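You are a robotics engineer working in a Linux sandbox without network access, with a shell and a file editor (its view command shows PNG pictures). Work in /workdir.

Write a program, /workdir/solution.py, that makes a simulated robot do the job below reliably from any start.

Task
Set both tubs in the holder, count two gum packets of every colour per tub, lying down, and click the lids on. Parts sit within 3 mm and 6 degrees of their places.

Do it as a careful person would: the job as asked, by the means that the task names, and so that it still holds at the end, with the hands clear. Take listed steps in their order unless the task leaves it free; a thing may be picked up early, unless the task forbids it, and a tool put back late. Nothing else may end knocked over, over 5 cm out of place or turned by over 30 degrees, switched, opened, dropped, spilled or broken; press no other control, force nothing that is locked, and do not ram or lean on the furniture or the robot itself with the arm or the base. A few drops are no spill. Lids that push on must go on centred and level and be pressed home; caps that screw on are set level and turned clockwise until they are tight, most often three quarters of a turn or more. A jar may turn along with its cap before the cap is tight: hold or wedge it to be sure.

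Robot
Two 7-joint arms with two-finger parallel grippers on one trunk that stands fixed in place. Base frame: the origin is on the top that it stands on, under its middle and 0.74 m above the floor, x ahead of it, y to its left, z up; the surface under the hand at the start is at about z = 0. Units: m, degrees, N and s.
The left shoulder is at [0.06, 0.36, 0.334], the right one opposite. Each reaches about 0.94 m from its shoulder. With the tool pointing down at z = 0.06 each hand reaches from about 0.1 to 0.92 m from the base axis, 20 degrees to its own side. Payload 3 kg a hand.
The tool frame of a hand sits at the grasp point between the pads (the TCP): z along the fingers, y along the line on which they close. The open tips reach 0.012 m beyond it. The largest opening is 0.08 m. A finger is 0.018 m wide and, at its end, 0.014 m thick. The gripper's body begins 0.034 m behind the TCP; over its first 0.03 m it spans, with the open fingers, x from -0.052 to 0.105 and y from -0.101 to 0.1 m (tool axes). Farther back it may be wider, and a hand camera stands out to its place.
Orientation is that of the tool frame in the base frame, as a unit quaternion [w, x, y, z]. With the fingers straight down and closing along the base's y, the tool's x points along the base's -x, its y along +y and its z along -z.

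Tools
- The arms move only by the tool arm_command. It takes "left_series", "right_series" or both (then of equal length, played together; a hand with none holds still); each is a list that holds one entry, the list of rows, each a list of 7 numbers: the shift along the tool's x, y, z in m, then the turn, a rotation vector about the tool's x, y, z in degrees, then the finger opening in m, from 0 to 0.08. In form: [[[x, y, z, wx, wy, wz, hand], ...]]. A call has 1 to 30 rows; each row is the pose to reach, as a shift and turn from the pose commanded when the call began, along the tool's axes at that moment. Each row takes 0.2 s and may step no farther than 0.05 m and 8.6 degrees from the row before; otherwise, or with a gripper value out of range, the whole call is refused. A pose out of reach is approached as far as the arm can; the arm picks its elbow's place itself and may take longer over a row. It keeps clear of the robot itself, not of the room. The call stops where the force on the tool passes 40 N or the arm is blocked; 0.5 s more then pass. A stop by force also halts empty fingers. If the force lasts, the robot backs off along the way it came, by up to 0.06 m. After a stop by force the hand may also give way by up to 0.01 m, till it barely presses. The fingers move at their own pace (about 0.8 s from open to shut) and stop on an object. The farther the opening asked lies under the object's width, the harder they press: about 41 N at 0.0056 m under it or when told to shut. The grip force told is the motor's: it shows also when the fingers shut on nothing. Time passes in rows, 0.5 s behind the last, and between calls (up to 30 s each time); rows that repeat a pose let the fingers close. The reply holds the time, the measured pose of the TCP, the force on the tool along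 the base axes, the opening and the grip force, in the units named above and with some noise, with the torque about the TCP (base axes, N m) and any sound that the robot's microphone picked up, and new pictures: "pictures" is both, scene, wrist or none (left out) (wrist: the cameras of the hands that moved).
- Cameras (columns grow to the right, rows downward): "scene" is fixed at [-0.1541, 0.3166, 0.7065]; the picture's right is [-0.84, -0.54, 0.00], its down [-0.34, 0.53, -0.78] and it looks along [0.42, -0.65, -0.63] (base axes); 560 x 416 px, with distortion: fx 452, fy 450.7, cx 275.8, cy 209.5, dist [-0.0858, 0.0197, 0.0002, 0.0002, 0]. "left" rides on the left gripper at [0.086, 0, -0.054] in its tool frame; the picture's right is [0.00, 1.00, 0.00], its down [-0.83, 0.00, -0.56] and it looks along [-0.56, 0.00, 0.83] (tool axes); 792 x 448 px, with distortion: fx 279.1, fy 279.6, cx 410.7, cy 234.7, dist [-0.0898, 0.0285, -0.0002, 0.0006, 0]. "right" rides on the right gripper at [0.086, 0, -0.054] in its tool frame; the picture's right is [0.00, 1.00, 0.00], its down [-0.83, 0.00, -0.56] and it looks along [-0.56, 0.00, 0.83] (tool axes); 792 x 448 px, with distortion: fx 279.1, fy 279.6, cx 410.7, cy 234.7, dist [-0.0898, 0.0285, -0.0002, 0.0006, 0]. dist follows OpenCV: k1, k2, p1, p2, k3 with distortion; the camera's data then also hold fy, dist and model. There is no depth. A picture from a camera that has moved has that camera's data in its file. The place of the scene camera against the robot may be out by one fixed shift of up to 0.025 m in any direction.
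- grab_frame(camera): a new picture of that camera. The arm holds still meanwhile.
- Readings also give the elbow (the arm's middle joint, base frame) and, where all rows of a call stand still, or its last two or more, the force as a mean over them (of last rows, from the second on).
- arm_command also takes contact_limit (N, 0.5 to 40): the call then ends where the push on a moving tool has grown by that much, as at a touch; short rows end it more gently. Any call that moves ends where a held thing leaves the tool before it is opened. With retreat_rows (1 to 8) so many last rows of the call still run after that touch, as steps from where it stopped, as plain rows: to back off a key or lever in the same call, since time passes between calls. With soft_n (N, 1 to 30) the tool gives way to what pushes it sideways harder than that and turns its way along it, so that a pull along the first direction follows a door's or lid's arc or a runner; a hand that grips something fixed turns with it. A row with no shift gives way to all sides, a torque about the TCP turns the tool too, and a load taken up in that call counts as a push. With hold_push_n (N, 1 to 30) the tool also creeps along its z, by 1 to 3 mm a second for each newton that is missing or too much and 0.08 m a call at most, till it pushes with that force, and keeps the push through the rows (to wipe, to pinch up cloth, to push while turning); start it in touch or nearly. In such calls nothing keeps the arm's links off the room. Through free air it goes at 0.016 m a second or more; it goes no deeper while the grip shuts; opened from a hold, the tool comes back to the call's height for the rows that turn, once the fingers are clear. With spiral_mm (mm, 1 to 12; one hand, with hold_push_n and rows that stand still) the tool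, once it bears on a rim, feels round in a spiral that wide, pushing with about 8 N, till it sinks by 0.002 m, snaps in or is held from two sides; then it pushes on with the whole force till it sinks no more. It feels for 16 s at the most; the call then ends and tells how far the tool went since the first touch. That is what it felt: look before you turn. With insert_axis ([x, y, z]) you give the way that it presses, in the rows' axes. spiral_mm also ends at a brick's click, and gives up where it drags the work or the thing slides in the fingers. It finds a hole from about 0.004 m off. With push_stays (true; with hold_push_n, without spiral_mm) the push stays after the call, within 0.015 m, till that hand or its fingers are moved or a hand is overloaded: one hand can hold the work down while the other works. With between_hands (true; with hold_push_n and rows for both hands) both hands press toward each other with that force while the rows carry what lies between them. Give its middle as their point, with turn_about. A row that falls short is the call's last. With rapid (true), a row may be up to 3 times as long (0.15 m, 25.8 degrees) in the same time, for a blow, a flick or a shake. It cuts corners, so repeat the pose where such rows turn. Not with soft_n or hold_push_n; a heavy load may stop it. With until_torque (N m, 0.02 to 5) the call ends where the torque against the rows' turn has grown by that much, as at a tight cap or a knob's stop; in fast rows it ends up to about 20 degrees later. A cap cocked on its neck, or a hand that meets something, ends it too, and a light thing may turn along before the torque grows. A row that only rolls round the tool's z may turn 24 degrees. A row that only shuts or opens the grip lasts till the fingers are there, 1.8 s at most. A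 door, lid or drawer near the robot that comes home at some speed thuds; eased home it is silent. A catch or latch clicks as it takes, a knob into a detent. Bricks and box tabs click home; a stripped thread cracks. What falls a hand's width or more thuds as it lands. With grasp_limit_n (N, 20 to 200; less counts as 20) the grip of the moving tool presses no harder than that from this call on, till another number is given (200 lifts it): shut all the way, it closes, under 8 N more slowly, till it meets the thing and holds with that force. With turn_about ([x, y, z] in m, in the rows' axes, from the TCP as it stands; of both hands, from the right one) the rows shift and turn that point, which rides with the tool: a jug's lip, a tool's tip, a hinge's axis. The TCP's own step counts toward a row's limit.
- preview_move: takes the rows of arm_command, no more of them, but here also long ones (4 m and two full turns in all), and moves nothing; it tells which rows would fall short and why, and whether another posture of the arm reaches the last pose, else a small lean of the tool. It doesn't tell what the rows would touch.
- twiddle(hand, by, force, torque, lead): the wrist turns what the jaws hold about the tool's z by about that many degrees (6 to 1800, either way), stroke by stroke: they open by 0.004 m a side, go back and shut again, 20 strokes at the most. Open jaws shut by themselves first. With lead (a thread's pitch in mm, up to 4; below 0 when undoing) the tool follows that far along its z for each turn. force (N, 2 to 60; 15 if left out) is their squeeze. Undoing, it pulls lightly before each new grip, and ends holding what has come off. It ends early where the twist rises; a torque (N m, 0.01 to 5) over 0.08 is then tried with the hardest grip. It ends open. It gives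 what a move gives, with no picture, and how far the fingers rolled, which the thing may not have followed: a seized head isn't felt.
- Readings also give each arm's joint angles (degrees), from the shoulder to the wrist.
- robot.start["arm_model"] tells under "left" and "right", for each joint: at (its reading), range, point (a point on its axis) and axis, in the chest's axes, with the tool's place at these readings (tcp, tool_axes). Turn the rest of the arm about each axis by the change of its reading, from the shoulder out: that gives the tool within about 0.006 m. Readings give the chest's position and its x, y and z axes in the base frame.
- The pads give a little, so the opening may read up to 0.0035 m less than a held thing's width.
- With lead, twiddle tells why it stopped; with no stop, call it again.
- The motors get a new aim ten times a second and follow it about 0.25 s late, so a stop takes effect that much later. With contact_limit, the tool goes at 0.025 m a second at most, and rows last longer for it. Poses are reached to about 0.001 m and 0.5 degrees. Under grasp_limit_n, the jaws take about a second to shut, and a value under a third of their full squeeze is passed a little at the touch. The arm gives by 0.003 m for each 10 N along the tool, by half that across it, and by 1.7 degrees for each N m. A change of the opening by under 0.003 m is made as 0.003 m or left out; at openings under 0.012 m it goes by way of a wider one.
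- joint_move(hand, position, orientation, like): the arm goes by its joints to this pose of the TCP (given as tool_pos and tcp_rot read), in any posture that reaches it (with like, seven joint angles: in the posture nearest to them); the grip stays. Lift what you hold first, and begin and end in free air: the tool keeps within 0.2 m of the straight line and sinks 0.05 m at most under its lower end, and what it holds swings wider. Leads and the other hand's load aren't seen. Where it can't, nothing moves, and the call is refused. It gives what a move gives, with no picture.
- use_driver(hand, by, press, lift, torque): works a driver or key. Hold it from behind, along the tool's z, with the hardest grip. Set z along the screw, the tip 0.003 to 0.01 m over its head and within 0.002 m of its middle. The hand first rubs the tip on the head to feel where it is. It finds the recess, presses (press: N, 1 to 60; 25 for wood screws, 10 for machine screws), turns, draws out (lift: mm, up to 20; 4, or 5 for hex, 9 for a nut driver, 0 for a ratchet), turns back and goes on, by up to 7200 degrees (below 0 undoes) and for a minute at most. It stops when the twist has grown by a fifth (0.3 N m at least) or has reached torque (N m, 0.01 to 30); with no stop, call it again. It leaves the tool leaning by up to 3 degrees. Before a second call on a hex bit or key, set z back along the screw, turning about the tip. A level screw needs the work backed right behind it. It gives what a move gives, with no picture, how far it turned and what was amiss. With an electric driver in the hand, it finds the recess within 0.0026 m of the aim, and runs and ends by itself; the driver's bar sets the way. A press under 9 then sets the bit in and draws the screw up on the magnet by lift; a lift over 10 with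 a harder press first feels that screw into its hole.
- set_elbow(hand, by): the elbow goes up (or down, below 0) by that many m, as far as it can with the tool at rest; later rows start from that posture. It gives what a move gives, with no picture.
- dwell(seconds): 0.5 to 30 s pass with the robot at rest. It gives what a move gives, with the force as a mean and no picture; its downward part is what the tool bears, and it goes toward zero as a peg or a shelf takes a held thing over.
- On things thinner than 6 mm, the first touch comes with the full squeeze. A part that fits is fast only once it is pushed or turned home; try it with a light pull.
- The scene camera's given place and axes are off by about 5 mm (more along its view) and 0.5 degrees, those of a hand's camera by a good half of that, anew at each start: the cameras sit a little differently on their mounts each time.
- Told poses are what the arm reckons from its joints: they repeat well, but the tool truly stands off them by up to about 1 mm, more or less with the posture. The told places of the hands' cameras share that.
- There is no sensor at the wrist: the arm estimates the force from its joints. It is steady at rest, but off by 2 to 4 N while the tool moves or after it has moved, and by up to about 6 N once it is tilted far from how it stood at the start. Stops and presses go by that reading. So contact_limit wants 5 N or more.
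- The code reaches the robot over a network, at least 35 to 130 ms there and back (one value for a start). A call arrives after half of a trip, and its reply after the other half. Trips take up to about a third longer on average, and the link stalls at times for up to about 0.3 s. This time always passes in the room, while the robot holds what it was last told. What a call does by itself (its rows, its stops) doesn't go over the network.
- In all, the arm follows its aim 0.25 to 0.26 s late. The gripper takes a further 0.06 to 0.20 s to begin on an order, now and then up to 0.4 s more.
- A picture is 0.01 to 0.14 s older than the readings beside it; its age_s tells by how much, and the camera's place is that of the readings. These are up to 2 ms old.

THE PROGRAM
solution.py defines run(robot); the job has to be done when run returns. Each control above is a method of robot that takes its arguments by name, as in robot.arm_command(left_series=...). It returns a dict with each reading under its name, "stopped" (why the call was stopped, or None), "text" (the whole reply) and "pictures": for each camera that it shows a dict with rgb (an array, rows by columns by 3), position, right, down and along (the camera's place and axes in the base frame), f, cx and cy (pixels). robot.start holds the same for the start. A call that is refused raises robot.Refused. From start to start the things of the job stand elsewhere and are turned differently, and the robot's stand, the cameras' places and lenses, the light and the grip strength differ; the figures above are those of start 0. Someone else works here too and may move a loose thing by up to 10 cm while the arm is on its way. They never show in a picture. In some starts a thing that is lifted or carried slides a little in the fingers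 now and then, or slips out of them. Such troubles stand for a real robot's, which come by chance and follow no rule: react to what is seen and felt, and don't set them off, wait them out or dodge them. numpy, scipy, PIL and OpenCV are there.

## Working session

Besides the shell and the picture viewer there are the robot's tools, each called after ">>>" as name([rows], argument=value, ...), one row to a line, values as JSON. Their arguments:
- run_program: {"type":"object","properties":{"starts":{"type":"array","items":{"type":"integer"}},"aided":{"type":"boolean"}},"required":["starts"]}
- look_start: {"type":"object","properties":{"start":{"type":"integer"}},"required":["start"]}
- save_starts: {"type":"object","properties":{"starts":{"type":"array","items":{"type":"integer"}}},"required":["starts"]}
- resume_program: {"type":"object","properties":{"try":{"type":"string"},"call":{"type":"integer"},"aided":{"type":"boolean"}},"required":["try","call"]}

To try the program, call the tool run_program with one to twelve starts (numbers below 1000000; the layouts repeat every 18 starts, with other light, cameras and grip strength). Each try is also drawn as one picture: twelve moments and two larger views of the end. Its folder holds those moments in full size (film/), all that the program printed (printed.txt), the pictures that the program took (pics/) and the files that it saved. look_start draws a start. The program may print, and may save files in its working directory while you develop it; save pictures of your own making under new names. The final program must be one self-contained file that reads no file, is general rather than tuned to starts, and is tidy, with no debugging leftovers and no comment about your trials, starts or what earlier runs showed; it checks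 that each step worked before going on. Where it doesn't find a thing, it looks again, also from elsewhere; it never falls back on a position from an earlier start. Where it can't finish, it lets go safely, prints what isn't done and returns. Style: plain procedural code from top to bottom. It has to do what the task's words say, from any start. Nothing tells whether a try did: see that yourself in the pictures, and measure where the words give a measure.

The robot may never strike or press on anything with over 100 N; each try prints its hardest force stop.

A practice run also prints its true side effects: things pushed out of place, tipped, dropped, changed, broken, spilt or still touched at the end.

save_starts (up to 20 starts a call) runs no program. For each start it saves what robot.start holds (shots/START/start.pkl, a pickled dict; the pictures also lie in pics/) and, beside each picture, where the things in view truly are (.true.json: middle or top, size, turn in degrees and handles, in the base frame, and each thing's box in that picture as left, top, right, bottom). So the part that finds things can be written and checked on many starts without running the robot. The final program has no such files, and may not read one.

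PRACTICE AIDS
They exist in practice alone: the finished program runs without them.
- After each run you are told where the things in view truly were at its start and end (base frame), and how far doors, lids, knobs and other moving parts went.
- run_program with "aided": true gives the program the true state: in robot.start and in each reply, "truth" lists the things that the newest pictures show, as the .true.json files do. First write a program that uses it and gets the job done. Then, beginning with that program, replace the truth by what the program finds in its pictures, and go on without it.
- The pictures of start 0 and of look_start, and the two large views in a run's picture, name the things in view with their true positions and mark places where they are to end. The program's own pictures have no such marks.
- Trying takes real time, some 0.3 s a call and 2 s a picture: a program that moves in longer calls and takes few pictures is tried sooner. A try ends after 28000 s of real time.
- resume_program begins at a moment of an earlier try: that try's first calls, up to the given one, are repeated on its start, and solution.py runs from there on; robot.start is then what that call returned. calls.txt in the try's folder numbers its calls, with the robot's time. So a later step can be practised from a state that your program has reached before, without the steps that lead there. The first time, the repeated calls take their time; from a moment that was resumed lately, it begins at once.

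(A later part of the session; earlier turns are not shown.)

```bash
cd /workdir; cat dev/see.py
```

```text
# ---------------------------------------------------------------- pictures

def make_view(hand, picture, tool, opening):
    """A picture as log colours (red/green, green/blue, lightness), with its camera."""
    eye = moved(*picture["position"])
    eye[:3, :3] = Rotation.from_matrix(np.array([picture[k] for k in ("right", "down", "along")]).T).as_matrix()
    light = np.log(cv2.GaussianBlur(picture["rgb"].astype(np.float32), (0, 0), 0.8) + 4)
    tone = np.dstack([light[..., 0] - light[..., 1], light[..., 1] - light[..., 2], light.mean(2)])
    return {"hand": hand, "eye": eye, "tool": tool, "opening": opening, "tone": tone, "dist": picture["dist"],
            "focus": np.array([picture["f"], picture["fy"]]), "middle": np.array([picture["cx"], picture["cy"]])}


def eye_of(view):
    return view["eye"] @ MOUNT[view["hand"]]


def bearings(view, points):
    local = apply(inv(eye_of(view)), points)
    return (local[..., :2] / np.maximum(local[..., 2:], 1e-3)).clip(-9, 9)


def pixels(view, points):
    x, y = np.moveaxis(bearings(view, points), -1, 0)
    k1, k2, p1, p2, k3 = view["dist"]
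    r = x * x + y * y
    gain = 1 + r * (k1 + r * (k2 + r * k3))
    bent = np.stack([x * gain + 2 * p1 * x * y + p2 * (r + 2 * x * x), y * gain + p1 * (r + 2 * y * y) + 2 * p2 * x * y], -1)
    return (bent * view["focus"] + view["middle"]).clip(-9999, 9999)


def tones(view, at):
    """Colours at these pixels, relative to the bare table; NaN where the picture shows nothing."""
    flat = at.reshape(-1, at.shape[-2], 2).astype(np.float32)
    if flat.size == 0:
        return np.zeros(at.shape[:-1] + (3,))
    found = cv2.remap(view["tone"], flat[..., 0], flat[..., 1], cv2.INTER_LINEAR, borderValue=(np.nan,) * 3)
    return found.reshape(at.shape[:-1] + (3,)) - TABLE_TONE[view["hand"]]


def unbent(view):
    """For each pixel, where it would lie in a wide picture without distortion."""
    if view["hand"] not in UNBENT:
        height, width = view["tone"].shape[:2]
        matrix = np.c_[np.r_[np.diag(view["focus"]), [(0, 0)]], np.r_[view["middle"], 1]]
        at = grid(np.arange(width), np.arange(height))[..., :2].transpose(1, 0, 2).reshape(-1, 1, 2)
        flat = cv2.undistortPoints(at, matrix, np.array(view["dist"], float)).reshape(height, width, 2)
        UNBENT[view["hand"]] = (flat * 300 + (700, 450)).astype(np.float32)
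    return UNBENT[view["hand"]]


def without(view, solids, grow=3):
    """The view with these convex solids (each given by its corners) blanked out."""
    hidden = np.zeros((900, 1400), np.uint8)
    for points in solids:
        edges = (points[:, None, None] + (points - points[:, None])[:, :, None] * np.linspace(0, 0.5, 8)[:, None]).reshape(-1, 3)
        local = apply(inv(eye_of(view)), edges)
        ahead = local[local[:, 2] > 0.02]
        if len(ahead):
            cv2.fillConvexPoly(hidden, cv2.convexHull((ahead[:, :2] / ahead[:, 2:] * 300 + (700, 450)).round().astype(np.int32)), 1)
    hidden = cv2.dilate(cv2.remap(hidden, unbent(view), None, cv2.INTER_NEAREST), np.ones((2 * grow + 1,) * 2, np.uint8))
    return {**view, "tone": np.where(hidden[..., None] > 0, np.float32("nan"), view["tone"])}


def without_hand(view):
    half = view["opening"] / 2
    finger = np.array([(x, half + y, z) for x in (-0.0105, 0.0105) for y, z in FINGER_PROFILE])
    view = without(view, [apply(view["tool"], finger * (1, side, 1)) for side in (1, -1)], 2)
    view["tone"][int(pixels(view, apply(view["tool"], (0.02, 0, -0.034)))[1]) - 12:] = np.nan
    return view


def bare(view):
    """The view without the robot."""
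    return without(without_hand(view), [corners(box) for box in MAST_BOXES + FOOT_BOXES])


# ---------------------------------------------------------------- outlines

def match_outline(view, pose, shape, cue, reach):
    """Looks for the edge of a convex shape in the picture, within reach pixels of where the pose puts it."""
    flat = bearings(view, apply(pose, shape))
    hull = cv2.convexHull(flat.astype(np.float32), returnPoints=False)[:, 0]
    points, along = [], []
    for i, j in zip(hull, np.roll(hull, -1)):
        count = int(min(norm(flat[j] - flat[i]) * view["focus"][0] / 3, 60))
        points += [shape[i] + (shape[j] - shape[i]) * k / (count + 1) for k in range(1, count + 1)]
        along += [(shape[j] - shape[i]) * 1e-3] * count
    points, along = np.reshape(points, (-1, 3)), np.reshape(along, (-1, 3))
    at = pixels(view, apply(pose, points))
    ahead = pixels(view, apply(pose, points + along)) - at
    ahead /= norm(ahead, axis=1, keepdims=True) + 1e-12
    inward = np.c_[-ahead[:, 1], ahead[:, 0]]
    steps = np.arange(-reach - 2, reach + 2.1, 0.5)
    profile = sum(tones(view, (at + side * ahead)[:, None] + steps[:, None] * inward[:, None]) for side in (-1.5, 0, 1.5)) @ cue / 3
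    rise = profile[:, 6:] - profile[:, :-6]
    seen = np.isfinite(rise).all(1)
    points, at, inward, rise = points[seen], at[seen], inward[seen], rise[seen]
    steps = steps[3:-3]
    peak = np.argmax((rise * (1 - 0.3 * (steps / reach) ** 2))[:, 1:-1], 1) + 1
    before, top, after = (rise[np.arange(len(peak)), peak + k] for k in (-1, 0, 1))
    offset = steps[peak] + 0.25 * ((after - before) / np.maximum(2 * top - before - after, 1e-6)).clip(-1, 1)
    return {"view": view, "points": points, "inward": inward, "target": at + offset[:, None] * inward, "weight": top.clip(0, 1)}


def misses(match, pose):
    return ((pixels(match["view"], apply(pose, match["points"])) - match["target"]) * match["inward"]).sum(1)


def fit_outline(views, pose, outlines, freedom=ON_TABLE, reaches=(8, 4, 2)):
    """Moves the pose till its outlines lie on the pictures' edges; also gives the share of them that does."""
    free = np.flatnonzero(freedom)
    spread = np.array(freedom, float)[free]
    change = np.zeros(len(free))

    def posed(change):
        return pose @ nudge(np.eye(6)[:, free] @ change)

    for reach in reaches:
        matches = [match_outline(view, posed(change), shape, np.array(cue), reach) for view in views for shape, cue in outlines]
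        matches = [match for match in matches if len(match["points"])]
        if sum(len(match["points"]) for match in matches) < 12:
            return pose, 0.0
        change = least_squares(lambda c: np.concatenate([misses(m, posed(c)) * m["weight"] for m in matches] + [c / spread]),
                               change, loss="cauchy", f_scale=max(reach / 4, 0.5), xtol=1e-3, ftol=1e-4).x
    good = [m["weight"] * (abs(misses(m, posed(change))) < 1.2) for m in matches]
    return posed(change), float(np.concatenate(good).mean())


def pad_matches(views, reach):
    """The outer edges of the wide open finger pads."""
    matches = [match_outline(view, view["tool"], OPEN_PAD * (1, side, 1), np.array([0, 0, -2.5]), reach) for view in views for side in (1, -1)]
    return [{**match, "weight": match["weight"] * (abs(match["points"][:, 1]) > 0.042)} for match in matches]


def calibrate(hand, views):
    """Finds roughly how the camera sits on its mount from the finger pads, and the table's colour in it."""
    views = [view for view in views if view["hand"] == hand]
    change = np.zeros(6)
    TABLE_TONE[hand] = np.zeros(3)

    def errors(change):
        MOUNT[hand] = nudge(change)
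        return np.concatenate([misses(m, m["view"]["tool"]) * m["weight"] for m in pads] + [change / (2.5, 2.5, 2.5, 0.03, 0.03, 0.1)])

    for reach in (16, 8, 4, 2):
        MOUNT[hand] = nudge(change)
        pads = pad_matches(views, reach)
        change = least_squares(errors, change, loss="soft_l1").x
    MOUNT[hand] = nudge(change)
    top = grid(np.arange(0.12, 0.45, 0.01), np.arange(-0.45, 0.6, 0.01))
    TABLE_TONE[hand] = np.nanmedian([tones(view, pixels(view, top)) for view in views], axis=(0, 1, 2))


def calibrate_finely(hand, views, pose, others):
    """Fits the camera's mount together with the holder's pose, to views of it from several sides; gives that pose."""
    (shape, cue), = MODELS["holder"]["outlines"]
    change = np.r_[difference(np.eye(4), MOUNT[hand]), 0, 0, 0]

    def posed(change):
        MOUNT[hand] = nudge(change[:6])
        return pose @ frame("z", change[8], (*change[6:8] / 1000, 0))

    def errors(change):
        holder = posed(change)
        return np.concatenate([misses(m, holder) * m["weight"] for m in edges] + [misses(m, m["view"]["tool"]) * m["weight"] for m in pads]
                              + [change / (2.5, 2.5, 2.5, 0.2, 0.2, 0.2, 30, 30, 20)])

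    for reach in (8, 4, 2):
        edges = [match_outline(without(bare(view), others), posed(change), shape, np.array(cue), reach) for view in views]
        pads = pad_matches(views[:2], 3)
        change = least_squares(errors, change, loss="cauchy", f_scale=max(reach / 4, 0.7)).x
    return posed(change)


# ---------------------------------------------------------------- searching the table

def grid(xs, ys, z=0.0):
    return np.stack(np.meshgrid(xs, ys, [z], indexing="ij"), -1)[:, :, 0]


def likeness(tone, look):
    """0 to 1: how much a colour, taken relative to the table, is that of a kind of thing."""
    red, yellow, light = np.moveaxis(tone, -1, 0)
    value = {
        "wood": lambda: 4 * abs(red) + 4 * yellow.clip(0) + 2 * (-yellow - 0.15).clip(0),
        "clear": lambda: np.minimum(np.minimum(-11 * (red + yellow), 4 + 15 * np.minimum(red, yellow)), 3 + 4 * light),
        "card": lambda: np.maximum(-7 * (red + yellow), 6 * abs(red) - 0.3),
        "red": lambda: np.minimum(2 * red - 0.5, 2 - 3 * abs(yellow)),
        "green": lambda: -2.5 * red - 0.4,
        "orange": lambda: 2.5 * yellow - 0.7,
        "purple": lambda: np.minimum(-2.5 * yellow - 0.4, 5 * red),
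        "white": lambda: np.minimum(np.minimum(-7 * yellow, 1.5 - 5 * abs(red + 0.04)), 1.2 + 3 * light),
        "odd": lambda: np.maximum(np.maximum(5 * red + 2 * yellow.clip(0), -3 * red), -2 * light - 1.0),
    }[look]()
    return value.clip(0, 1)


def against_surround(layer, step, window):
    """Takes the slowly changing colour of the light out of a chart of the table."""
    skip = max(int(window / 9 / step), 1)
    coarse = np.pad(layer[::skip, ::skip], ((4, 4), (4, 4), (0, 0)), constant_values=np.nan)
    around = np.lib.stride_tricks.sliding_window_view(coarse, (9, 9), (0, 1))
    usual = np.nan_to_num(quantile(np.moveaxis(around.reshape(*around.shape[:3], 81), -1, 0), 0.5))
    return layer - cv2.resize(usual.clip((-0.15, -0.2, -0.8), (0.15, 0.2, 0.8)), layer.shape[1::-1])


def quantile(layers, share):
    """That quantile of the layers that hold a value, place by place."""
    rank = (np.maximum(np.isfinite(layers).sum(0) - 1, 0) * share).astype(int)
    return np.take_along_axis(np.sort(layers, 0), rank[None], 0)[0]


def chart_of(views, model, area):
    """The table from above, showing how much each place looks like the model in the views."""
    step = min(min(model["size"][:2]) / 8, 0.003)
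    xs, ys = np.arange(area[0], area[1], step), np.arange(area[2], area[3], step)
    layers = [tones(view, pixels(view, grid(xs, ys, z))) for view in views for z in model["levels"]]
    if "window" in model:
        layers = [against_surround(layer, step, model["window"]) for layer in layers]
    chart = quantile(likeness(np.array(layers), model["look"]), model["quantile"])
    return np.nan_to_num(chart).astype(np.float32), xs, ys, step


def search(views, model, area):
    """Poses at which a rectangle of the model's size and look stands out from the table, the best first."""
    chart, xs, ys, step = chart_of(views, model, area)
    half, band = np.array(model["size"][:2]) / 2, model["band"]
    span = int((np.hypot(*half) + 0.012) / step) + 1
    offsets = grid(*[np.arange(-span, span + 1) * step] * 2)
    yaws, scores = model.get("yaws", np.arange(-90, 90, 7.5)), []
    for yaw in yaws:
        local = apply(frame("z", -yaw), offsets)[..., :2]
        sides = []
        for axis, sign in ((0, -1), (1, 1), (1, -1), (0, 1))[:model.get("sides", 4)]:
            out = sign * local[..., axis] - half[axis]
            beside = abs(local[..., 1 - axis]) < half[1 - axis]
            inner, outer = beside & (out < 0) & (out > -band), beside & (out > 0.002) & (out < 0.012)
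            sides.append(cv2.filter2D(chart, -1, (inner / inner.sum() - outer / outer.sum()).astype(np.float32)))
        scores.append(0.6 * np.mean(sides, 0) + 0.4 * np.min(sides, 0))
    best, turn = np.max(scores, 0), np.argmax(scores, 0)
    found = []
    while len(found) < 6 and best.max() > 0.12:
        i, j = np.unravel_index(best.argmax(), best.shape)
        found.append((frame("z", yaws[turn[i, j]], (xs[i], ys[j], 0)), float(best[i, j])))
        best[np.hypot(*np.meshgrid(xs - xs[i], ys - ys[j], indexing="ij")) < max(half[1], 0.015)] = 0
    return found


def nearest(views, pose, count=3):
    return sorted(views, key=lambda view: norm(view["eye"][:3, 3] - pose[:3, 3]))[:count]


def find(views, kind, area=WORK_AREA):
    """All things of a kind that the views show, the surest first."""
    model = MODELS[kind]
    found = []
    for guess, score in search(views, model, area):
        fits = [fit_outline(nearest(views, guess), guess @ frame("z", turn), model["outlines"], reaches=model.get("reaches", (8, 4, 2)))
                for turn in model.get("turns", (0,))]
        pose, support = max(fits, key=lambda fit: fit[1])
        found.append({"kind": kind, "pose": pose, "sure": (support + score) / 2})
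    kept = []
    for thing in sorted(found, key=lambda thing: -thing["sure"]):
        if thing["sure"] > model["least"] and all(apart(thing["pose"], other["pose"]) > model["size"][1] * 0.8 for other in kept):
            kept.append(thing)
    return kept


def solid(thing):
    """The corners of the room that a thing takes up."""
    if thing["kind"] == "card":
        return apply(thing["pose"], np.r_[CARD_FACE, CARD_FOOT])
    length, width, height = MODELS[thing["kind"]]["size"]
    return apply(thing["pose"], block(length, width, 0, 0.029 if thing["kind"] == "rack" else height))


def clutter(views):
    """Tall boxes round whatever else stands on the table."""
    chart, xs, ys, step = chart_of(views, MODELS["clutter"], (0.1,) + WORK_AREA[1:])
    covered = cv2.morphologyEx((chart > 0.5).astype(np.uint8), cv2.MORPH_OPEN, np.ones((5, 5), np.uint8))
    boxes = []
    for contour in cv2.findContours(covered, cv2.RETR_EXTERNAL, cv2.CHAIN_APPROX_SIMPLE)[0]:
        (x, y), size, yaw = cv2.minAreaRect(np.c_[xs[contour[:, 0, 1]], ys[contour[:, 0, 0]]].astype(np.float32))
        boxes.append((frame("z", yaw, (x, y, CLUTTER_HEIGHT / 2)), np.r_[np.array(size) / 2 + 0.008, CLUTTER_HEIGHT / 2]))
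    return boxes


def colour_at(views, pose):
    """The colour of the packet that stands at this pose, or None."""
    points = apply(pose, [(x, 0, z) for x in np.linspace(-0.014, 0.014, 8) for z in (0.013, 0.018)])
    seen = np.concatenate([tones(view, pixels(view, points)) for view in views])
    seen = seen[np.isfinite(seen[:, 0])]
    shares = {colour: likeness(seen, colour).sum() / max(len(seen), 6) for colour in ROW}
    best = max(shares, key=shares.get)
    return best if shares[best] > 0.3 else None


def clear_entry(view, pose, guess):
    """The place along a tub (mm), as near to the guess as may be, where a packet clears those that are in it."""
    along = np.arange(-12, 12.1, 0.5)
    seen = np.nan_to_num(tones(view, pixels(view, apply(pose, grid((guess + along) / 1000, np.arange(-0.012, 0.0121, 0.002), 0.015)))))
    taken = np.median(norm(seen - np.median(seen[abs(along) <= 1.5], 0), axis=2), 1) > 0.2
    low, high = max(along[taken & (along < -1.5)], default=-12), min(along[taken & (along > 1.5)], default=12)
    middle = (low + high) / 2
    return np.clip(guess + np.clip(0, min(low + 6, middle), max(high - 6, middle)), -6.3, 6.3)
```

```bash
cd /workdir; cat dev/lg dev/sb.py dev/rows.py dev/ld.py dev/ed.py dev/t4.py; ls runs | tail -15; ls runs/$(ls runs | tail -1)
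```

```text
#!/bin/bash
# lg run from to : log lines between call numbers
awk -v a=$2 -v b=$3 '/^[0-9]+ /{n=$1} n>=a && n<=b' /workdir/runs/$1/log.txt | sed -E "s/np.float64//g; s/stopped in row ([0-9]+) \((left|right) hand\): /r\1 /; s/ arm_c / /; s/the force on the tool changed by as much as was asked.{0,40}/touch /" | cut -c1-${4:-210}
"""sb.py glob pattern [max]: compact context of setbacks"""
import sys,glob,re
pat=sys.argv[2]; mx=int(sys.argv[3]) if len(sys.argv)>3 else 99
for f in sorted(glob.glob(f'/workdir/runs/{sys.argv[1]}/log.txt')):
    hold=tub=last=way=''; n=0
    for l in open(f):
        l=l.rstrip()
        if l.startswith('     hold'): hold=l.strip()[8:].replace(' mm','').replace(' deg','')
        elif l.startswith('     in tub') and l.strip()!='in tub []': tub=' '.join('%s/%s/%s'%t[:3] for t in eval(l.strip()[7:].replace('np.float64','')))
        elif l.startswith('== come_down'): way=re.search(r"\('(left|right)', \(([^)]*)\)",l); way=way[2].replace(' ','') if way else ''
        elif re.match(r'\d+ ',l): last=re.sub(r' op .*?\] ',' ',l.replace('arm_c ','').replace('<keep_trying',''))[:100]
        elif l.startswith('!!!!!') and re.search(pat,l) and n<mx:
            n+=1; print(f.split('/')[-2][-3:],last,'|',way,'|',hold,'|',tub)
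exec(open('/workdir/dev/ld.py').read())
def rows(name,mx=99):
    R=Run(name); n=0; print('##',name)
    for i,m in R.meta.items():
        if m['who'][1]=='add_packet' or m['who'][0]=='add_packet':
            tr=R.rec[i][2].get('truth') or []; h=m['hand']
            tubs=[t for t in tr if t['name'].endswith('tub') and apart(moved(*t['centre']),m['tool'])<0.03]
            if not tubs: continue
            c=np.array(tubs[0]['centre']); P=sorted(((np.array(t['centre'])-c)*1000).tolist()+[t['tilt'],t['yaw']] for t in tr if 'packet' in t['name'] and norm(np.array(t['centre'])[:2]-c[:2])<0.04)
            P=sorted(P,key=lambda p:-p[1])
            Z=[(np.array(R.rec[k][2][h+'_tool_pos'])-c*(1,1,0))*1000 for k in range(i-5,i-1) if isinstance(R.rec[k][2],dict)]
            print(i,h[0],'tub %.1f %.1f'%(c[0]*1000%10,c[1]*1000%100),'|',' '.join('%.1f@%.0f'%(z[1],z[2]) for z in Z[:3]),'|',' '.join('%.1f%s'%(p[1],'' if abs(p[3]-90)<3 and p[2]<-16 else '(t%d z%.0f)'%(p[3],p[2]+41-12.5)) for p in P),'| x',' '.join('%.0f'%p[0] for p in P)); n+=1
            if n>=mx: break
for a in sys.argv[2:]: rows(a,int(sys.argv[1]))
import sys,warnings,time,os; sys.path.insert(0,'/workdir/dev')
from u import load,proj,ray,ortho,survey,truth,shots,show,mont,pickle,glob,json
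for f in ('head','geo','kin1','see','plan','job'):
    if os.path.exists(f'/workdir/dev/{f}.py'): exec(compile(open(f'/workdir/dev/{f}.py').read(),f'/workdir/dev/{f}.py','exec'))
np.set_printoptions(precision=3,suppress=True,linewidth=170)
def sviews(i):
    out=[]
    for h,p,pos,q,j in pickle.load(open(glob.glob(f'/workdir/runs/00[45]_start{i}/log.pkl')[0],'rb')):
        T=moved(*pos); T[:3,:3]=Rotation.from_quat([*q[1:],q[0]]).as_matrix(); v=make_view(h,p,T,0.08); v['rgb']=p['rgb']; out.append(v)
    for h in HANDS: calibrate(h,out)
    return [without_hand(v) for v in out]
def xyy(T): return '(%.4f %.4f %5.1f)'%(T[0,3],T[1,3],np.degrees(np.arctan2(T[1,0],T[0,0]))%180)
def pic(v):
    im=v['rgb'][:,:,::-1].copy(); im[np.isnan(v['tone'][...,0])]//=2; return im
def draw(im,v,T,shape,col=(0,255,0),s=1):
    P=apply(T,shape); h=cv2.convexHull(bearings(v,P).astype(np.float32),returnPoints=False)[:,0]
    Q=np.concatenate([np.linspace(P[i],P[j],10) for i,j in zip(h,np.roll(h,-1))])
    cv2.polylines(im,[(((pixels(v,Q)+.5)*s-.5)*8).astype(np.int32)],True,col,1,cv2.LINE_AA,3)
def stream(f):
    with open(f,'rb') as h:
        while True:
            try: yield pickle.load(h)
            except EOFError: return
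class Run:
    def __init__(s,name):
        s.dir=glob.glob(f'/workdir/runs/{name}')[0]; s.rec=list(stream(s.dir+'/rec.pkl')); s.meta={m['id']:m for m in stream(s.dir+'/views.pkl')}
        last=s.meta[max(s.meta)]; s.mount,s.table=last['mount'],last['table']
    def view(s,i,mask=True):
        m=s.meta[i]; r=s.rec[i][2]; p=dict(r['pictures'][m['hand']]); p['rgb']=cv2.imdecode(p['rgb'],1)
        UNBENT.clear(); MOUNT.update(s.mount); TABLE_TONE.update(s.table)
        v=make_view(m['hand'],p,m['tool'],m['opening']); v=bare(v) if mask else v
        v.update(rgb=p['rgb'],truth=r.get('truth'),meta=m,id=i); return v
    def ids(s,*who): return [i for i,m in s.meta.items() if all(w in m['who'] for w in who)]
    def show(s,ids,out='v/a.png',cols=3,scale=0.7,crop=None,things=False):
        ims=[]
        for i in ids:
            v=s.view(i); im=v['rgb'][:,:,::-1].copy()
            if crop: x0,y0,x1,y1=crop
            else: x0,y0,x1,y1=0,0,792,448
            im=cv2.resize(im,None,fx=scale,fy=scale,interpolation=cv2.INTER_CUBIC if scale>1 else cv2.INTER_AREA)
            if things:
                L=v['meta']['load']
                for t in v['meta']['things']+([{'kind':L['kind'],'pose':v['tool']@L['hold']}] if L else []):
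                    if t['pose'] is not None and apart(t['pose'],v['tool'])<0.25: draw(im,v,t['pose'],MODELS[t['kind']]['outlines'][0][0],s=scale)
            im=im[int(y0*scale):int(y1*scale),int(x0*scale):int(x1*scale)].copy()
            cv2.putText(im,str(i),(5,15),0,0.5,(0,255,255),1); ims.append(im)
        mont(ims,out,cols)
def tpose(t):
    if 'packet' in t['name']: return frame('z',t['yaw'],(*t['centre'][:2],t['centre'][2]-0.0105))
    return frame('z',t['yaw'],(*t['centre'][:2],t['centre'][2]-0.033))
def zoom(v,centre,half,s,shapes=(),label=''):
    c=pixels(v,centre).astype(int); im=cv2.resize(v['rgb'][:,:,::-1],None,fx=s,fy=s,interpolation=cv2.INTER_CUBIC)
    for T,shape,col in shapes: draw(im,v,T,shape,col,s)
    im=cv2.copyMakeBorder(im,*[half*s]*4,cv2.BORDER_CONSTANT); c=c.clip(0,(791,447))
    im=im[c[1]*s:(c[1]+2*half)*s,c[0]*s:(c[0]+2*half)*s].copy(); cv2.putText(im,f"{v['id']} {label}",(5,15),0,0.5,(0,255,255),1); return im
def sub(f,a,b):
    s=open(f).read(); assert s.count(a)==1,(f,a,s.count(a)); open(f,'w').write(s.replace(a,b))
def cut(f,a,b,new):
    s=open(f).read(); i=s.index(a); j=s.index(b,i) if b else len(s); open(f,'w').write(s[:i]+new+s[j:])
P='dev/plan.py'; J='dev/job.py'; G='dev/geo.py'; S='dev/see.py'; D='dev/debug.py'
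__name__='x'
exec(open('/workdir/dev/t9.py').read())
def sw(w): return w and '%s %.1f %s %s'%(w['hand'][0],w['cost'],w['name'][1],w['name'][2])
def do(things,goals):
    for k in range(3):
        t0=time.time(); w=plan_delivery(things,goals,EASY)
        if w: 
            if w['cost']>8: print('    ok',w['thing']['kind'],xyy(w['thing']['pose']),sw(w),'%.1fs'%(time.time()-t0))
            return w
        e=None
        for t in things:
            e=e or plan_easing(t,goals)
        if not e:
            w=plan_delivery(things,goals,HARD); print('    HARD',things[0]['kind'],xyy(things[0]['pose']),sw(w),'%.1fs'%(time.time()-t0)); return w or {'thing':things[0],'goal':goals[0]}
        print('    ease',e['thing']['kind'],xyy(e['thing']['pose']),'->',xyy(e['to']),'%.0f mm'%(1000*apart(e['to'],e['thing']['pose'])),sw(e),'%.1fs'%(time.time()-t0),flush=True)
        place(e['thing'],e['to'])
for i in map(int,sys.argv[1:]):
    H=setup(i); K=things_of; print(i,flush=True); T0=time.time()
    for n,t in enumerate(K('green')): t['on']=K('rack')[n//8]
    goals=[{'pose':H['pose']@p,'touches':[H],'opening':0.08,'hover':0.15} for p in POCKETS]; tubs=K('tub')
    while goals:
        w=do(tubs,goals); w['thing']['pose']=w['goal']['pose']; goals=[g for g in goals if g is not w['goal']]; tubs=[t for t in tubs if t is not w['thing']]
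    for n in range(16):
        goal={'pose':H['pose']@POCKETS[n%2]@frame('z',90,(0,0,.013)),'touches':[H,*K('tub')],'opening':0.012,'hover':0.125}
        w=do(K('green')[-1:],[goal]); THINGS[:]=all_but(w['thing'])
    goals=[{'pose':H['pose']@p@LID_ON_TUB,'touches':[H,*K('tub')],'opening':0.08,'hover':0.135} for p in POCKETS]; lids=K('lid')
    while goals:
        w=do(lids,goals); w['thing']['pose']=w['goal']['pose']; goals=[g for g in goals if g is not w['goal']]; lids=[t for t in lids if t is not w['thing']]
    print('    %.0fs'%(time.time()-T0))
014_start119
015_start114
015_start17
016_start132
016_start133
016_start134
016_start135
016_start136
016_start137
016_start138
016_start139
016_start140
016_start141
016_start142
016_start143
calls.txt
film
film.png
log.txt
pics
printed.txt
rec.pkl
solution.py
views.pkl
```

```bash
cd /workdir; for r in runs/016*; do echo $r; grep -n "shift<\|shift " $r/log.txt | cut -c1-190 | grep -v "come_down\|snap" | head -14; done 2>/dev/null | head -90
```

```text
runs/016_start132
746:547 t975 shift<fetch arm_c l [0.2072, -0.1636, 0.0318] F [-0.2, -0.9, -0.7] op 0.0601 [62, 32, 11, 126, -14, 23, -30]   
747:548 t976 shift<fetch arm_c l [0.2074, -0.1631, 0.0268] F [-0.8, 1.6, -1.3] op 0.0601 [62, 32, 10, 126, -15, 23, -30]  STOP stopped in row 5 (left hand): the force on the tool changed by 
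748:549 t978 shift<fetch arm_c l [0.222, -0.1363, 0.0269] F [-2.7, -1.9, 5.3] op 0.0601 [59, 30, 11, 131, -15, 20, -32]   
749:550 t980 rise<shift arm_c l [0.2227, -0.1342, 0.1405] F [0.4, 1.5, -0.9] op 0.0601 [54, 14, 18, 133, -8, 34, -38]   
760:556 t987 shift<fetch arm_c l [0.2149, -0.1494, 0.032] F [-0.9, 1.0, -0.9] op 0.0601 [62, 30, 10, 129, -13, 22, -32]   
761:557 t989 shift<fetch arm_c l [0.2157, -0.1498, 0.0267] F [-1.0, 2.6, 1.5] op 0.0601 [62, 31, 10, 128, -14, 21, -32]  STOP stopped in row 6 (left hand): the force on the tool changed by a
762:558 t991 shift<fetch arm_c l [0.2309, -0.1227, 0.0266] F [-2.5, -3.1, 5.4] op 0.0601 [59, 29, 10, 133, -14, 19, -34]   
763:559 t992 rise<shift arm_c l [0.2314, -0.1207, 0.1407] F [-0.1, -0.5, -1.3] op 0.0601 [53, 12, 16, 136, -6, 33, -40]   
943:692 t1262 shift<tidy_rack arm_c l [0.2312, -0.1212, 0.0319] F [-1.6, 1.7, -1.1] op 0.0605 [60, 28, 9, 133, -13, 19, -35]   
944:693 t1264 shift<tidy_rack arm_c l [0.2316, -0.1206, 0.027] F [-2.1, 2.4, -1.5] op 0.0605 [60, 29, 8, 133, -13, 19, -35]  STOP stopped in row 5 (left hand): the force on the tool changed 
945:694 t1266 shift<tidy_rack arm_c l [0.2252, -0.1321, 0.0269] F [-0.5, 1.2, -2.1] op 0.0605 [61, 30, 9, 131, -13, 20, -35]  STOP stopped in row 5 (left hand): the force on the tool passed 
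946:695 t1267 rise<shift arm_c l [0.2254, -0.1316, 0.1404] F [-2.7, 2.7, -1.8] op 0.0605 [56, 13, 15, 134, -6, 33, -39]   {'stops so far': '1, the hardest at 40 N'}
runs/016_start133
runs/016_start134
832:576 t1089 shift<fetch arm_c r [0.6216, -0.7148, 0.0342] F [0.4, 1.2, -0.8] op 0.0202 [-56, 50, 24, 94, -7, 44, -106]   
833:577 t1091 shift<fetch arm_c r [0.6221, -0.7152, 0.0295] F [0.2, -0.8, -0.4] op 0.0202 [-56, 51, 24, 94, -7, 44, -106]  STOP stopped in row 5 (right hand): the force on the tool changed b
834:578 t1094 shift<fetch arm_c r [0.6255, -0.7695, 0.0293] F [1.3, 0.7, 6.5] op 0.0202 [-57, 56, 23, 83, -7, 50, -109]   
835:579 t1096 rise<shift arm_c r [0.6247, -0.7695, 0.1397] F [1.7, -0.7, -0.7] op 0.0202 [-59, 45, 26, 86, -4, 58, -108]   
846:585 t1104 shift<fetch arm_c r [0.6259, -0.7665, 0.0342] F [0.0, 0.0, -0.9] op 0.0202 [-54, 53, 22, 88, -25, 44, -113]   
847:586 t1106 shift<fetch arm_c r [0.6267, -0.767, 0.0276] F [2.0, -0.1, 0.2] op 0.0202 [-54, 53, 21, 88, -25, 44, -113]  STOP stopped in row 7 (right hand): the force on the tool changed by
848:587 t1108 shift<fetch arm_c r [0.5923, -0.7668, 0.0275] F [2.9, -0.7, 7.0] op 0.0202 [-57, 49, 21, 96, -26, 40, -113]   
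849:588 t1110 rise<shift arm_c r [0.5913, -0.7658, 0.1399] F [0.1, 0.0, -0.8] op 0.0202 [-60, 37, 26, 99, -20, 49, -116]   
runs/016_start135
593:431 t737 shift<fetch arm_c r [0.2745, 0.1711, 0.0324] F [2.3, -0.2, -0.9] op 0.0602 [58, 34, 9, 121, -11, 25, -6]   
594:432 t739 shift<fetch arm_c r [0.2746, 0.17, 0.0276] F [2.7, -0.3, -0.7] op 0.0602 [58, 35, 9, 121, -11, 25, -6]  STOP stopped in row 5 (right hand): the force on the tool changed by as m
595:433 t740 shift<fetch arm_c r [0.2728, 0.1741, 0.0275] F [0.9, -0.7, -0.6] op 0.0602 [59, 35, 9, 120, -11, 25, -5]  STOP stopped in row 4 (right hand): the force on the tool passed its li
596:434 t741 rise<shift arm_c r [0.2731, 0.1737, 0.14] F [0.9, -1.0, 0.2] op 0.0602 [55, 21, 13, 122, -7, 37, -8]   {'stops so far': '1, the hardest at 40 N'}
607:440 t754 shift<fetch arm_c r [0.2744, 0.1734, 0.0315] F [1.8, -1.2, -0.8] op 0.0602 [57, 35, 10, 120, -14, 27, -184]   {'stops so far': '1, the hardest at 40 N'}
608:441 t755 shift<fetch arm_c r [0.2747, 0.1732, 0.0276] F [2.0, -2.3, 0.4] op 0.0602 [57, 36, 10, 120, -14, 26, -184]  STOP stopped in row 5 (right hand): the force on the tool changed by 
609:442 t757 shift<fetch arm_c r [0.2559, 0.1991, 0.0276] F [0.7, -6.2, 8.7] op 0.0598 [59, 38, 11, 116, -14, 28, -181]   {'stops so far': '1, the hardest at 40 N'}
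610:443 t759 rise<shift arm_c r [0.2551, 0.1988, 0.1401] F [1.7, -0.3, -1.6] op 0.0602 [56, 24, 15, 118, -9, 39, -184]   {'stops so far': '1, the hardest at 40 N'}
runs/016_start136
410:280 t481 shift<fetch arm_c l [0.2748, -0.3993, 0.0318] F [-1.4, -0.8, 0.0] op 0.0321 [58, 77, 36, 46, -39, 66, -99]   
411:281 t483 shift<fetch arm_c l [0.2751, -0.3991, 0.0266] F [-0.8, -0.6, 0.6] op 0.0322 [58, 78, 36, 45, -39, 66, -99]  STOP stopped in row 7 (left hand): the force on the tool changed by a
412:282 t485 shift<fetch arm_c l [0.3054, -0.398, 0.0262] F [-1.4, -0.2, 0.3] op 0.0321 [60, 82, 35, 35, -38, 69, -104]  STOP stopped in row 7 (left hand): the force on the tool passed its l
413:283 t486 rise<shift arm_c l [0.305, -0.3984, 0.1404] F [0.4, -0.3, -0.8] op 0.0321 [56, 69, 37, 44, -36, 75, -103]   {'stops so far': '1, the hardest at 40 N'}
460:312 t530 shift<fetch arm_c l [0.2974, -0.3562, 0.0316] F [-1.1, -0.9, 0.1] op 0.0321 [64, 62, 12, 68, -13, 52, -112]   {'stops so far': '1, the hardest at 40 N'}
461:313 t532 shift<fetch arm_c l [0.2977, -0.3564, 0.0265] F [-1.4, -1.0, 0.8] op 0.0319 [64, 62, 12, 67, -13, 52, -112]  STOP stopped in row 7 (left hand): the force on the tool changed by 
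462:314 t534 shift<fetch arm_c l [0.3011, -0.3558, 0.0263] F [-1.5, -0.8, 0.2] op 0.0321 [64, 62, 12, 67, -13, 52, -112]  STOP stopped in row 4 (left hand): the force on the tool passed its 
463:315 t535 rise<shift arm_c l [0.3012, -0.3552, 0.1397] F [-1.7, -0.6, -1.2] op 0.0321 [62, 51, 14, 71, -13, 60, -112]   {'stops so far': '2, the hardest at 40 N'}
473:320 t543 shift<fetch arm_c l [0.2987, -0.3556, 0.0318] F [-0.5, -0.4, 0.0] op 0.0321 [62, 62, 13, 68, -15, 52, -112]   {'stops so far': '2, the hardest at 40 N'}
474:321 t545 shift<fetch arm_c l [0.2986, -0.3562, 0.0264] F [-0.2, -1.6, 0.8] op 0.0321 [62, 62, 13, 67, -15, 52, -112]  STOP stopped in row 6 (left hand): the force on the tool changed by 
475:322 t547 shift<fetch arm_c l [0.3313, -0.3539, 0.0264] F [-3.3, 0.0, 6.9] op 0.0319 [61, 65, 13, 63, -15, 54, -115]   {'stops so far': '2, the hardest at 40 N'}
476:323 t548 rise<shift arm_c l [0.3316, -0.3535, 0.1396] F [-1.2, -1.3, -0.9] op 0.0321 [59, 53, 16, 67, -14, 62, -115]   {'stops so far': '2, the hardest at 40 N'}
506:335 t567 shift<fetch arm_c l [0.2743, -0.3639, 0.033] F [0.6, -1.7, 0.8] op 0.0601 [68, 61, 8, 68, -9, 52, -27]   {'stops so far': '2, the hardest at 40 N'}
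507:336 t569 shift<fetch arm_c l [0.2748, -0.3643, 0.0264] F [-0.4, -1.2, 0.4] op 0.0601 [68, 62, 8, 67, -9, 52, -27]  STOP stopped in row 5 (left hand): the force on the tool changed by as 
runs/016_start137
runs/016_start138
188:122 t236 shift<fetch arm_c l [0.2695, -0.348, 0.0323] F [0.7, -0.3, 1.0] op 0.032 [64, 58, 13, 75, -14, 49, -102]   
189:123 t238 shift<fetch arm_c l [0.2698, -0.348, 0.0265] F [0.7, -0.3, 1.1] op 0.032 [64, 59, 13, 74, -15, 48, -102]  STOP stopped in row 6 (left hand): the force on the tool changed by as 
190:124 t240 shift<fetch arm_c l [0.2999, -0.341, 0.0264] F [-1.3, -1.3, 7.4] op 0.032 [62, 59, 13, 73, -14, 49, -103]   
191:125 t241 rise<shift arm_c l [0.2998, -0.3401, 0.1397] F [1.1, 0.5, -0.3] op 0.032 [60, 48, 15, 77, -13, 57, -103]   
runs/016_start139
442:322 t562 shift<fetch arm_c r [0.2327, -0.5728, 0.0324] F [-0.4, -0.8, 0.1] op 0.0322 [-32, 10, -17, 167, -16, 17, -194]   
443:323 t564 shift<fetch arm_c r [0.2321, -0.5726, 0.0288] F [-3.1, -1.1, 12.1] op 0.0322 [-32, 11, -17, 167, -16, 16, -194]  STOP stopped in row 4 (right hand): the force on the tool change
444:324 t566 shift<fetch arm_c r [0.2323, -0.5977, 0.029] F [0.4, -0.5, -0.8] op 0.0322 [-36, 12, -16, 164, -15, 18, -199]  STOP stopped in row 7 (right hand): the force on the tool passed i
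445:325 t567 rise<shift arm_c r [0.2324, -0.5968, 0.1403] F [-0.9, -1.5, -2.1] op 0.0322 [-35, -15, -18, 166, -18, 43, -198]   {'stops so far': '1, the hardest at 40 N'}
538:387 t700 shift<fetch arm_c r [0.2312, -0.5838, 0.0322] F [-0.6, -1.3, 0.2] op 0.032 [-32, 10, -18, 166, -15, 17, -16]   {'stops so far': '1, the hardest at 40 N'}
539:388 t701 shift<fetch arm_c r [0.2313, -0.5838, 0.0288] F [0.3, -1.7, 0.6] op 0.032 [-32, 11, -18, 166, -15, 17, -16]  STOP stopped in row 4 (right hand): the force on the tool changed by
540:389 t703 shift<fetch arm_c r [0.2493, -0.5549, 0.0288] F [0.2, -3.3, 7.3] op 0.0323 [-30, 10, -15, 167, -13, 17, -12]   {'stops so far': '1, the hardest at 40 N'}
541:390 t705 rise<shift arm_c r [0.2484, -0.5541, 0.1405] F [0.6, -2.1, -2.4] op 0.032 [-30, -19, -16, 170, -16, 44, -12]   {'stops so far': '1, the hardest at 40 N'}
552:396 t719 shift<fetch arm_c r [0.2477, -0.5629, 0.032] F [0.7, -2.4, -1.2] op 0.032 [-37, 10, -10, 166, -17, 18, -191]   {'stops so far': '1, the hardest at 40 N'}
553:397 t720 shift<fetch arm_c r [0.2474, -0.563, 0.0292] F [0.4, -1.8, -0.2] op 0.032 [-37, 11, -10, 166, -18, 18, -191]  STOP stopped in row 4 (right hand): the force on the tool changed b
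554:398 t722 shift<fetch arm_c r [0.2792, -0.563, 0.0287] F [-7.9, -2.6, 10.6] op 0.0322 [-36, 12, -6, 162, -14, 20, -190]   {'stops so far': '1, the hardest at 40 N'}
555:399 t724 rise<shift arm_c r [0.2799, -0.5619, 0.1399] F [-0.3, -0.5, -1.8] op 0.032 [-36, -13, -5, 165, -10, 43, -194]   {'stops so far': '1, the hardest at 40 N'}
566:405 t734 shift<fetch arm_c r [0.2845, -0.5195, 0.0318] F [-0.4, -1.5, -0.2] op 0.032 [-19, 10, -14, 167, -5, 18, -191]   {'stops so far': '1, the hardest at 40 N'}
567:406 t735 shift<fetch arm_c r [0.2843, -0.519, 0.0288] F [-0.2, -1.4, 0.6] op 0.032 [-19, 11, -14, 166, -5, 18, -192]  STOP stopped in row 4 (right hand): the force on the tool changed by
runs/016_start140
runs/016_start141
422:295 t548 shift<fetch arm_c l [0.262, -0.287, 0.0327] F [-0.2, 0.0, 0.9] op 0.0322 [63, 48, 11, 95, -13, 39, -131]   
423:296 t550 shift<fetch arm_c l [0.2619, -0.2867, 0.0267] F [-0.4, -0.8, 1.8] op 0.0322 [63, 48, 11, 94, -14, 38, -131]  STOP stopped in row 6 (left hand): the force on the tool changed by 
424:297 t552 shift<fetch arm_c l [0.2633, -0.2866, 0.0267] F [-0.6, -0.8, 1.3] op 0.0322 [62, 48, 11, 94, -14, 38, -131]  STOP stopped in row 3 (left hand): the force on the tool passed its 
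425:298 t553 rise<shift arm_c l [0.2634, -0.287, 0.1401] F [-1.1, 0.0, 0.1] op 0.0322 [60, 36, 15, 97, -12, 48, -132]   {'stops so far': '1, the hardest at 40 N'}
435:303 t560 shift<fetch arm_c l [0.2627, -0.2875, 0.0324] F [-0.4, -1.3, 0.7] op 0.0322 [62, 48, 12, 94, -14, 40, -131]   {'stops so far': '1, the hardest at 40 N'}
436:304 t561 shift<fetch arm_c l [0.2625, -0.287, 0.0268] F [0.0, -0.8, 1.7] op 0.0322 [62, 49, 12, 94, -14, 39, -131]  STOP stopped in row 5 (left hand): the force on the tool changed by as
437:305 t563 shift<fetch arm_c l [0.2667, -0.2878, 0.0267] F [0.8, 1.0, 3.0] op 0.0322 [61, 49, 12, 94, -14, 39, -132]  STOP stopped in row 4 (left hand): the force on the tool passed its li
438:306 t564 rise<shift arm_c l [0.2659, -0.2874, 0.1404] F [0.0, 0.0, -0.9] op 0.0322 [58, 37, 16, 96, -12, 49, -132]   {'stops so far': '2, the hardest at 40 N'}
448:311 t571 shift<fetch arm_c l [0.2646, -0.2881, 0.0328] F [0.0, -0.1, -0.1] op 0.0322 [61, 48, 12, 94, -15, 39, -130]   {'stops so far': '2, the hardest at 40 N'}
449:312 t573 shift<fetch arm_c l [0.2642, -0.2879, 0.0268] F [0.7, -0.3, 1.6] op 0.0322 [61, 49, 12, 94, -15, 39, -130]  STOP stopped in row 6 (left hand): the force on the tool changed by a
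450:313 t574 shift<fetch arm_c l [0.2759, -0.2884, 0.0267] F [-0.1, -1.3, -0.9] op 0.0322 [60, 49, 13, 93, -15, 40, -131]  STOP stopped in row 5 (left hand): the force on the tool passed its
451:314 t576 rise<shift arm_c l [0.2751, -0.2887, 0.1391] F [0.4, 0.2, 1.0] op 0.0322 [58, 38, 16, 95, -13, 49, -132]   {'stops so far': '3, the hardest at 40 N'}
463:321 t586 shift<fetch arm_c l [0.2623, -0.367, 0.0326] F [-0.2, -0.1, -0.3] op 0.0602 [57, 65, 27, 67, -30, 55, -35]   {'stops so far': '3, the hardest at 40 N'}
464:322 t587 shift<fetch arm_c l [0.2625, -0.3669, 0.0267] F [0.2, 0.4, 1.4] op 0.0602 [57, 66, 27, 67, -30, 54, -35]  STOP stopped in row 6 (left hand): the force on the tool changed by as 
runs/016_start142
runs/016_start143
128:81 t166 take<shift arm_c l [0.4689, 0.0549, 0.0562] F [-0.1, -0.5, -0.6] op 0.0274 [32, 24, 4, 134, -4, 21, 35]   {'head pan, tilt': '[-9.4, 64.5]'}
129:82 t168 take<shift arm_c l [0.4689, 0.0549, 0.0561] F [-0.1, -0.5, -0.6] op 0.0027 [32, 24, 4, 134, -4, 21, 35]   {'head pan, tilt': '[-9.4, 64.5]'}
130:83 t169 take<shift arm_c l [0.4686, 0.0553, 0.0689] F [-0.7, 0.2, -1.1] op 0.0027 [32, 22, 4, 135, -4, 23, 35]   {'head pan, tilt': '[-9.4, 64.5]'}
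134:86 t173 set_down<shift arm_c l [0.4504, 0.0368, 0.0871] F [-1.8, 1.5, 1.0] op 0.0027 [31, 19, 8, 136, -6, 25, 44]   {'head pan, tilt': '[-9.4, 64.5]'}
```

```bash
cd /workdir; grep -H "is not in the" runs/*/log.txt | cut -c1-120; echo; grep -l "left the tool\|leaves the tool\|slipped" runs/*/log.txt; grep -h -o "'heard': '[^']*'" runs/01[2-6]*/log.txt | sort | uniq -c; ls runs | wc -l; python3 dev/rows.py 20 016_start139 2>&1 | cut -c1-200
```

```text
runs/011_start5/log.txt:!!!!! Not done: a tub is not in the holder; nothing is packed
runs/014_start112/log.txt:!!!!! Setback: the tub is not in the right hand
runs/016_start142/log.txt:!!!!! Not done: a tub is not in the holder; nothing is packed

runs/009_start23/log.txt
runs/014_start112/log.txt
     26 'heard': 'snap'
      1 'heard': 'thud'
71
## 016_start139
119 l tub 0.0 23.0 | 6.6@47 6.5@47 6.3@53 | 9.0 | x 0
132 r tub 0.0 23.0 | -393.9@35 -393.9@35 -393.8@46 | 9.0 0.0(t90 z96) | x 0 2
142 r tub 0.0 23.0 | -4.9@49 6.3@49 5.2@54 | 14.0 6.0 | x 0 1
155 l tub 0.0 23.0 | 156.5@35 156.4@35 156.8@47 | 14.0 6.0 0.0(t89 z96) | x 0 1 2
165 l tub 0.0 23.0 | -4.4@48 6.9@48 6.6@54 | 23.0 15.0 6.0 | x 0 2 0
175 l tub 0.0 23.0 | 191.6@35 191.7@35 191.7@47 | 23.0 15.0 6.0 | x 0 2 0
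186 l tub 0.0 21.0 | 8.0@48 -5.4@48 -3.8@54 | 29.0 21.0 13.0 | x 0 2 1
196 l tub 0.0 21.0 | 230.4@35 230.0@35 230.2@47 | 29.0 21.0 13.0 2.0(t89 z96) | x 0 2 1 2
206 l tub 0.0 21.0 | 3.3@48 -4.6@47 -3.8@54 | 29.0 21.0 13.0 -4.0 | x 0 2 1 0
216 l tub 0.0 21.0 | 204.4@35 204.5@35 204.9@47 | 29.0 21.0 13.0 2.0(t90 z94) -4.0 | x 0 2 1 1 0
243 l tub 0.0 21.0 | -3.3@68 -4.0@62 -3.6@68 | 29.0 21.0 13.0 7.0(t0 z24) -6.0 | x 0 2 1 -2 1
253 l tub 0.0 21.0 | 276.9@35 277.0@35 278.3@47 | 29.0 21.0 13.0 7.0(t0 z24) 2.0(t91 z96) -6.0 | x 0 2 1 -2 0 1
280 l tub 0.0 21.0 | -3.1@73 -4.1@67 -3.4@73 | 30.0 22.0 14.0 4.0(t0 z24) -4.0(t90 z38) -8.0 | x 0 2 2 -1 -2 1
290 l tub 0.0 21.0 | 242.2@35 242.0@35 242.4@47 | 30.0 22.0 14.0 4.0(t0 z24) 2.0(t91 z96) -4.0(t90 z38) -8.0 | x 0 2 2 -1 4 -2 1
314 l tub 1.0 21.0 | -1.8@79 -2.9@74 -2.5@80 | 31.0 24.0(t0 z32) 23.0 20.0(t180 z24) 15.0 5.0 -9.0 | x -1 -3 1 0 2 -2 1
382 r tub 1.0 19.0 | 5.7@49 5.7@49 5.8@55 | 6.0 | x -2
426 r tub 1.0 19.0 | -172.8@64 -173.4@184 -160.6@101 | 6.0 0.0(t90 z88) | x -2 1
436 r tub 1.0 19.0 | -5.5@49 6.1@49 5.4@55 | 14.0 5.0 | x -2 -2
446 r tub 1.0 19.0 | -150.9@34 -150.9@34 -151.2@47 | 14.0 5.0 0.0(t90 z96) | x -2 -2 -2
456 r tub 0.0 19.0 | -4.5@49 6.0@49 5.5@55 | 22.0 14.0 5.0 | x -2 -1 -2
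```

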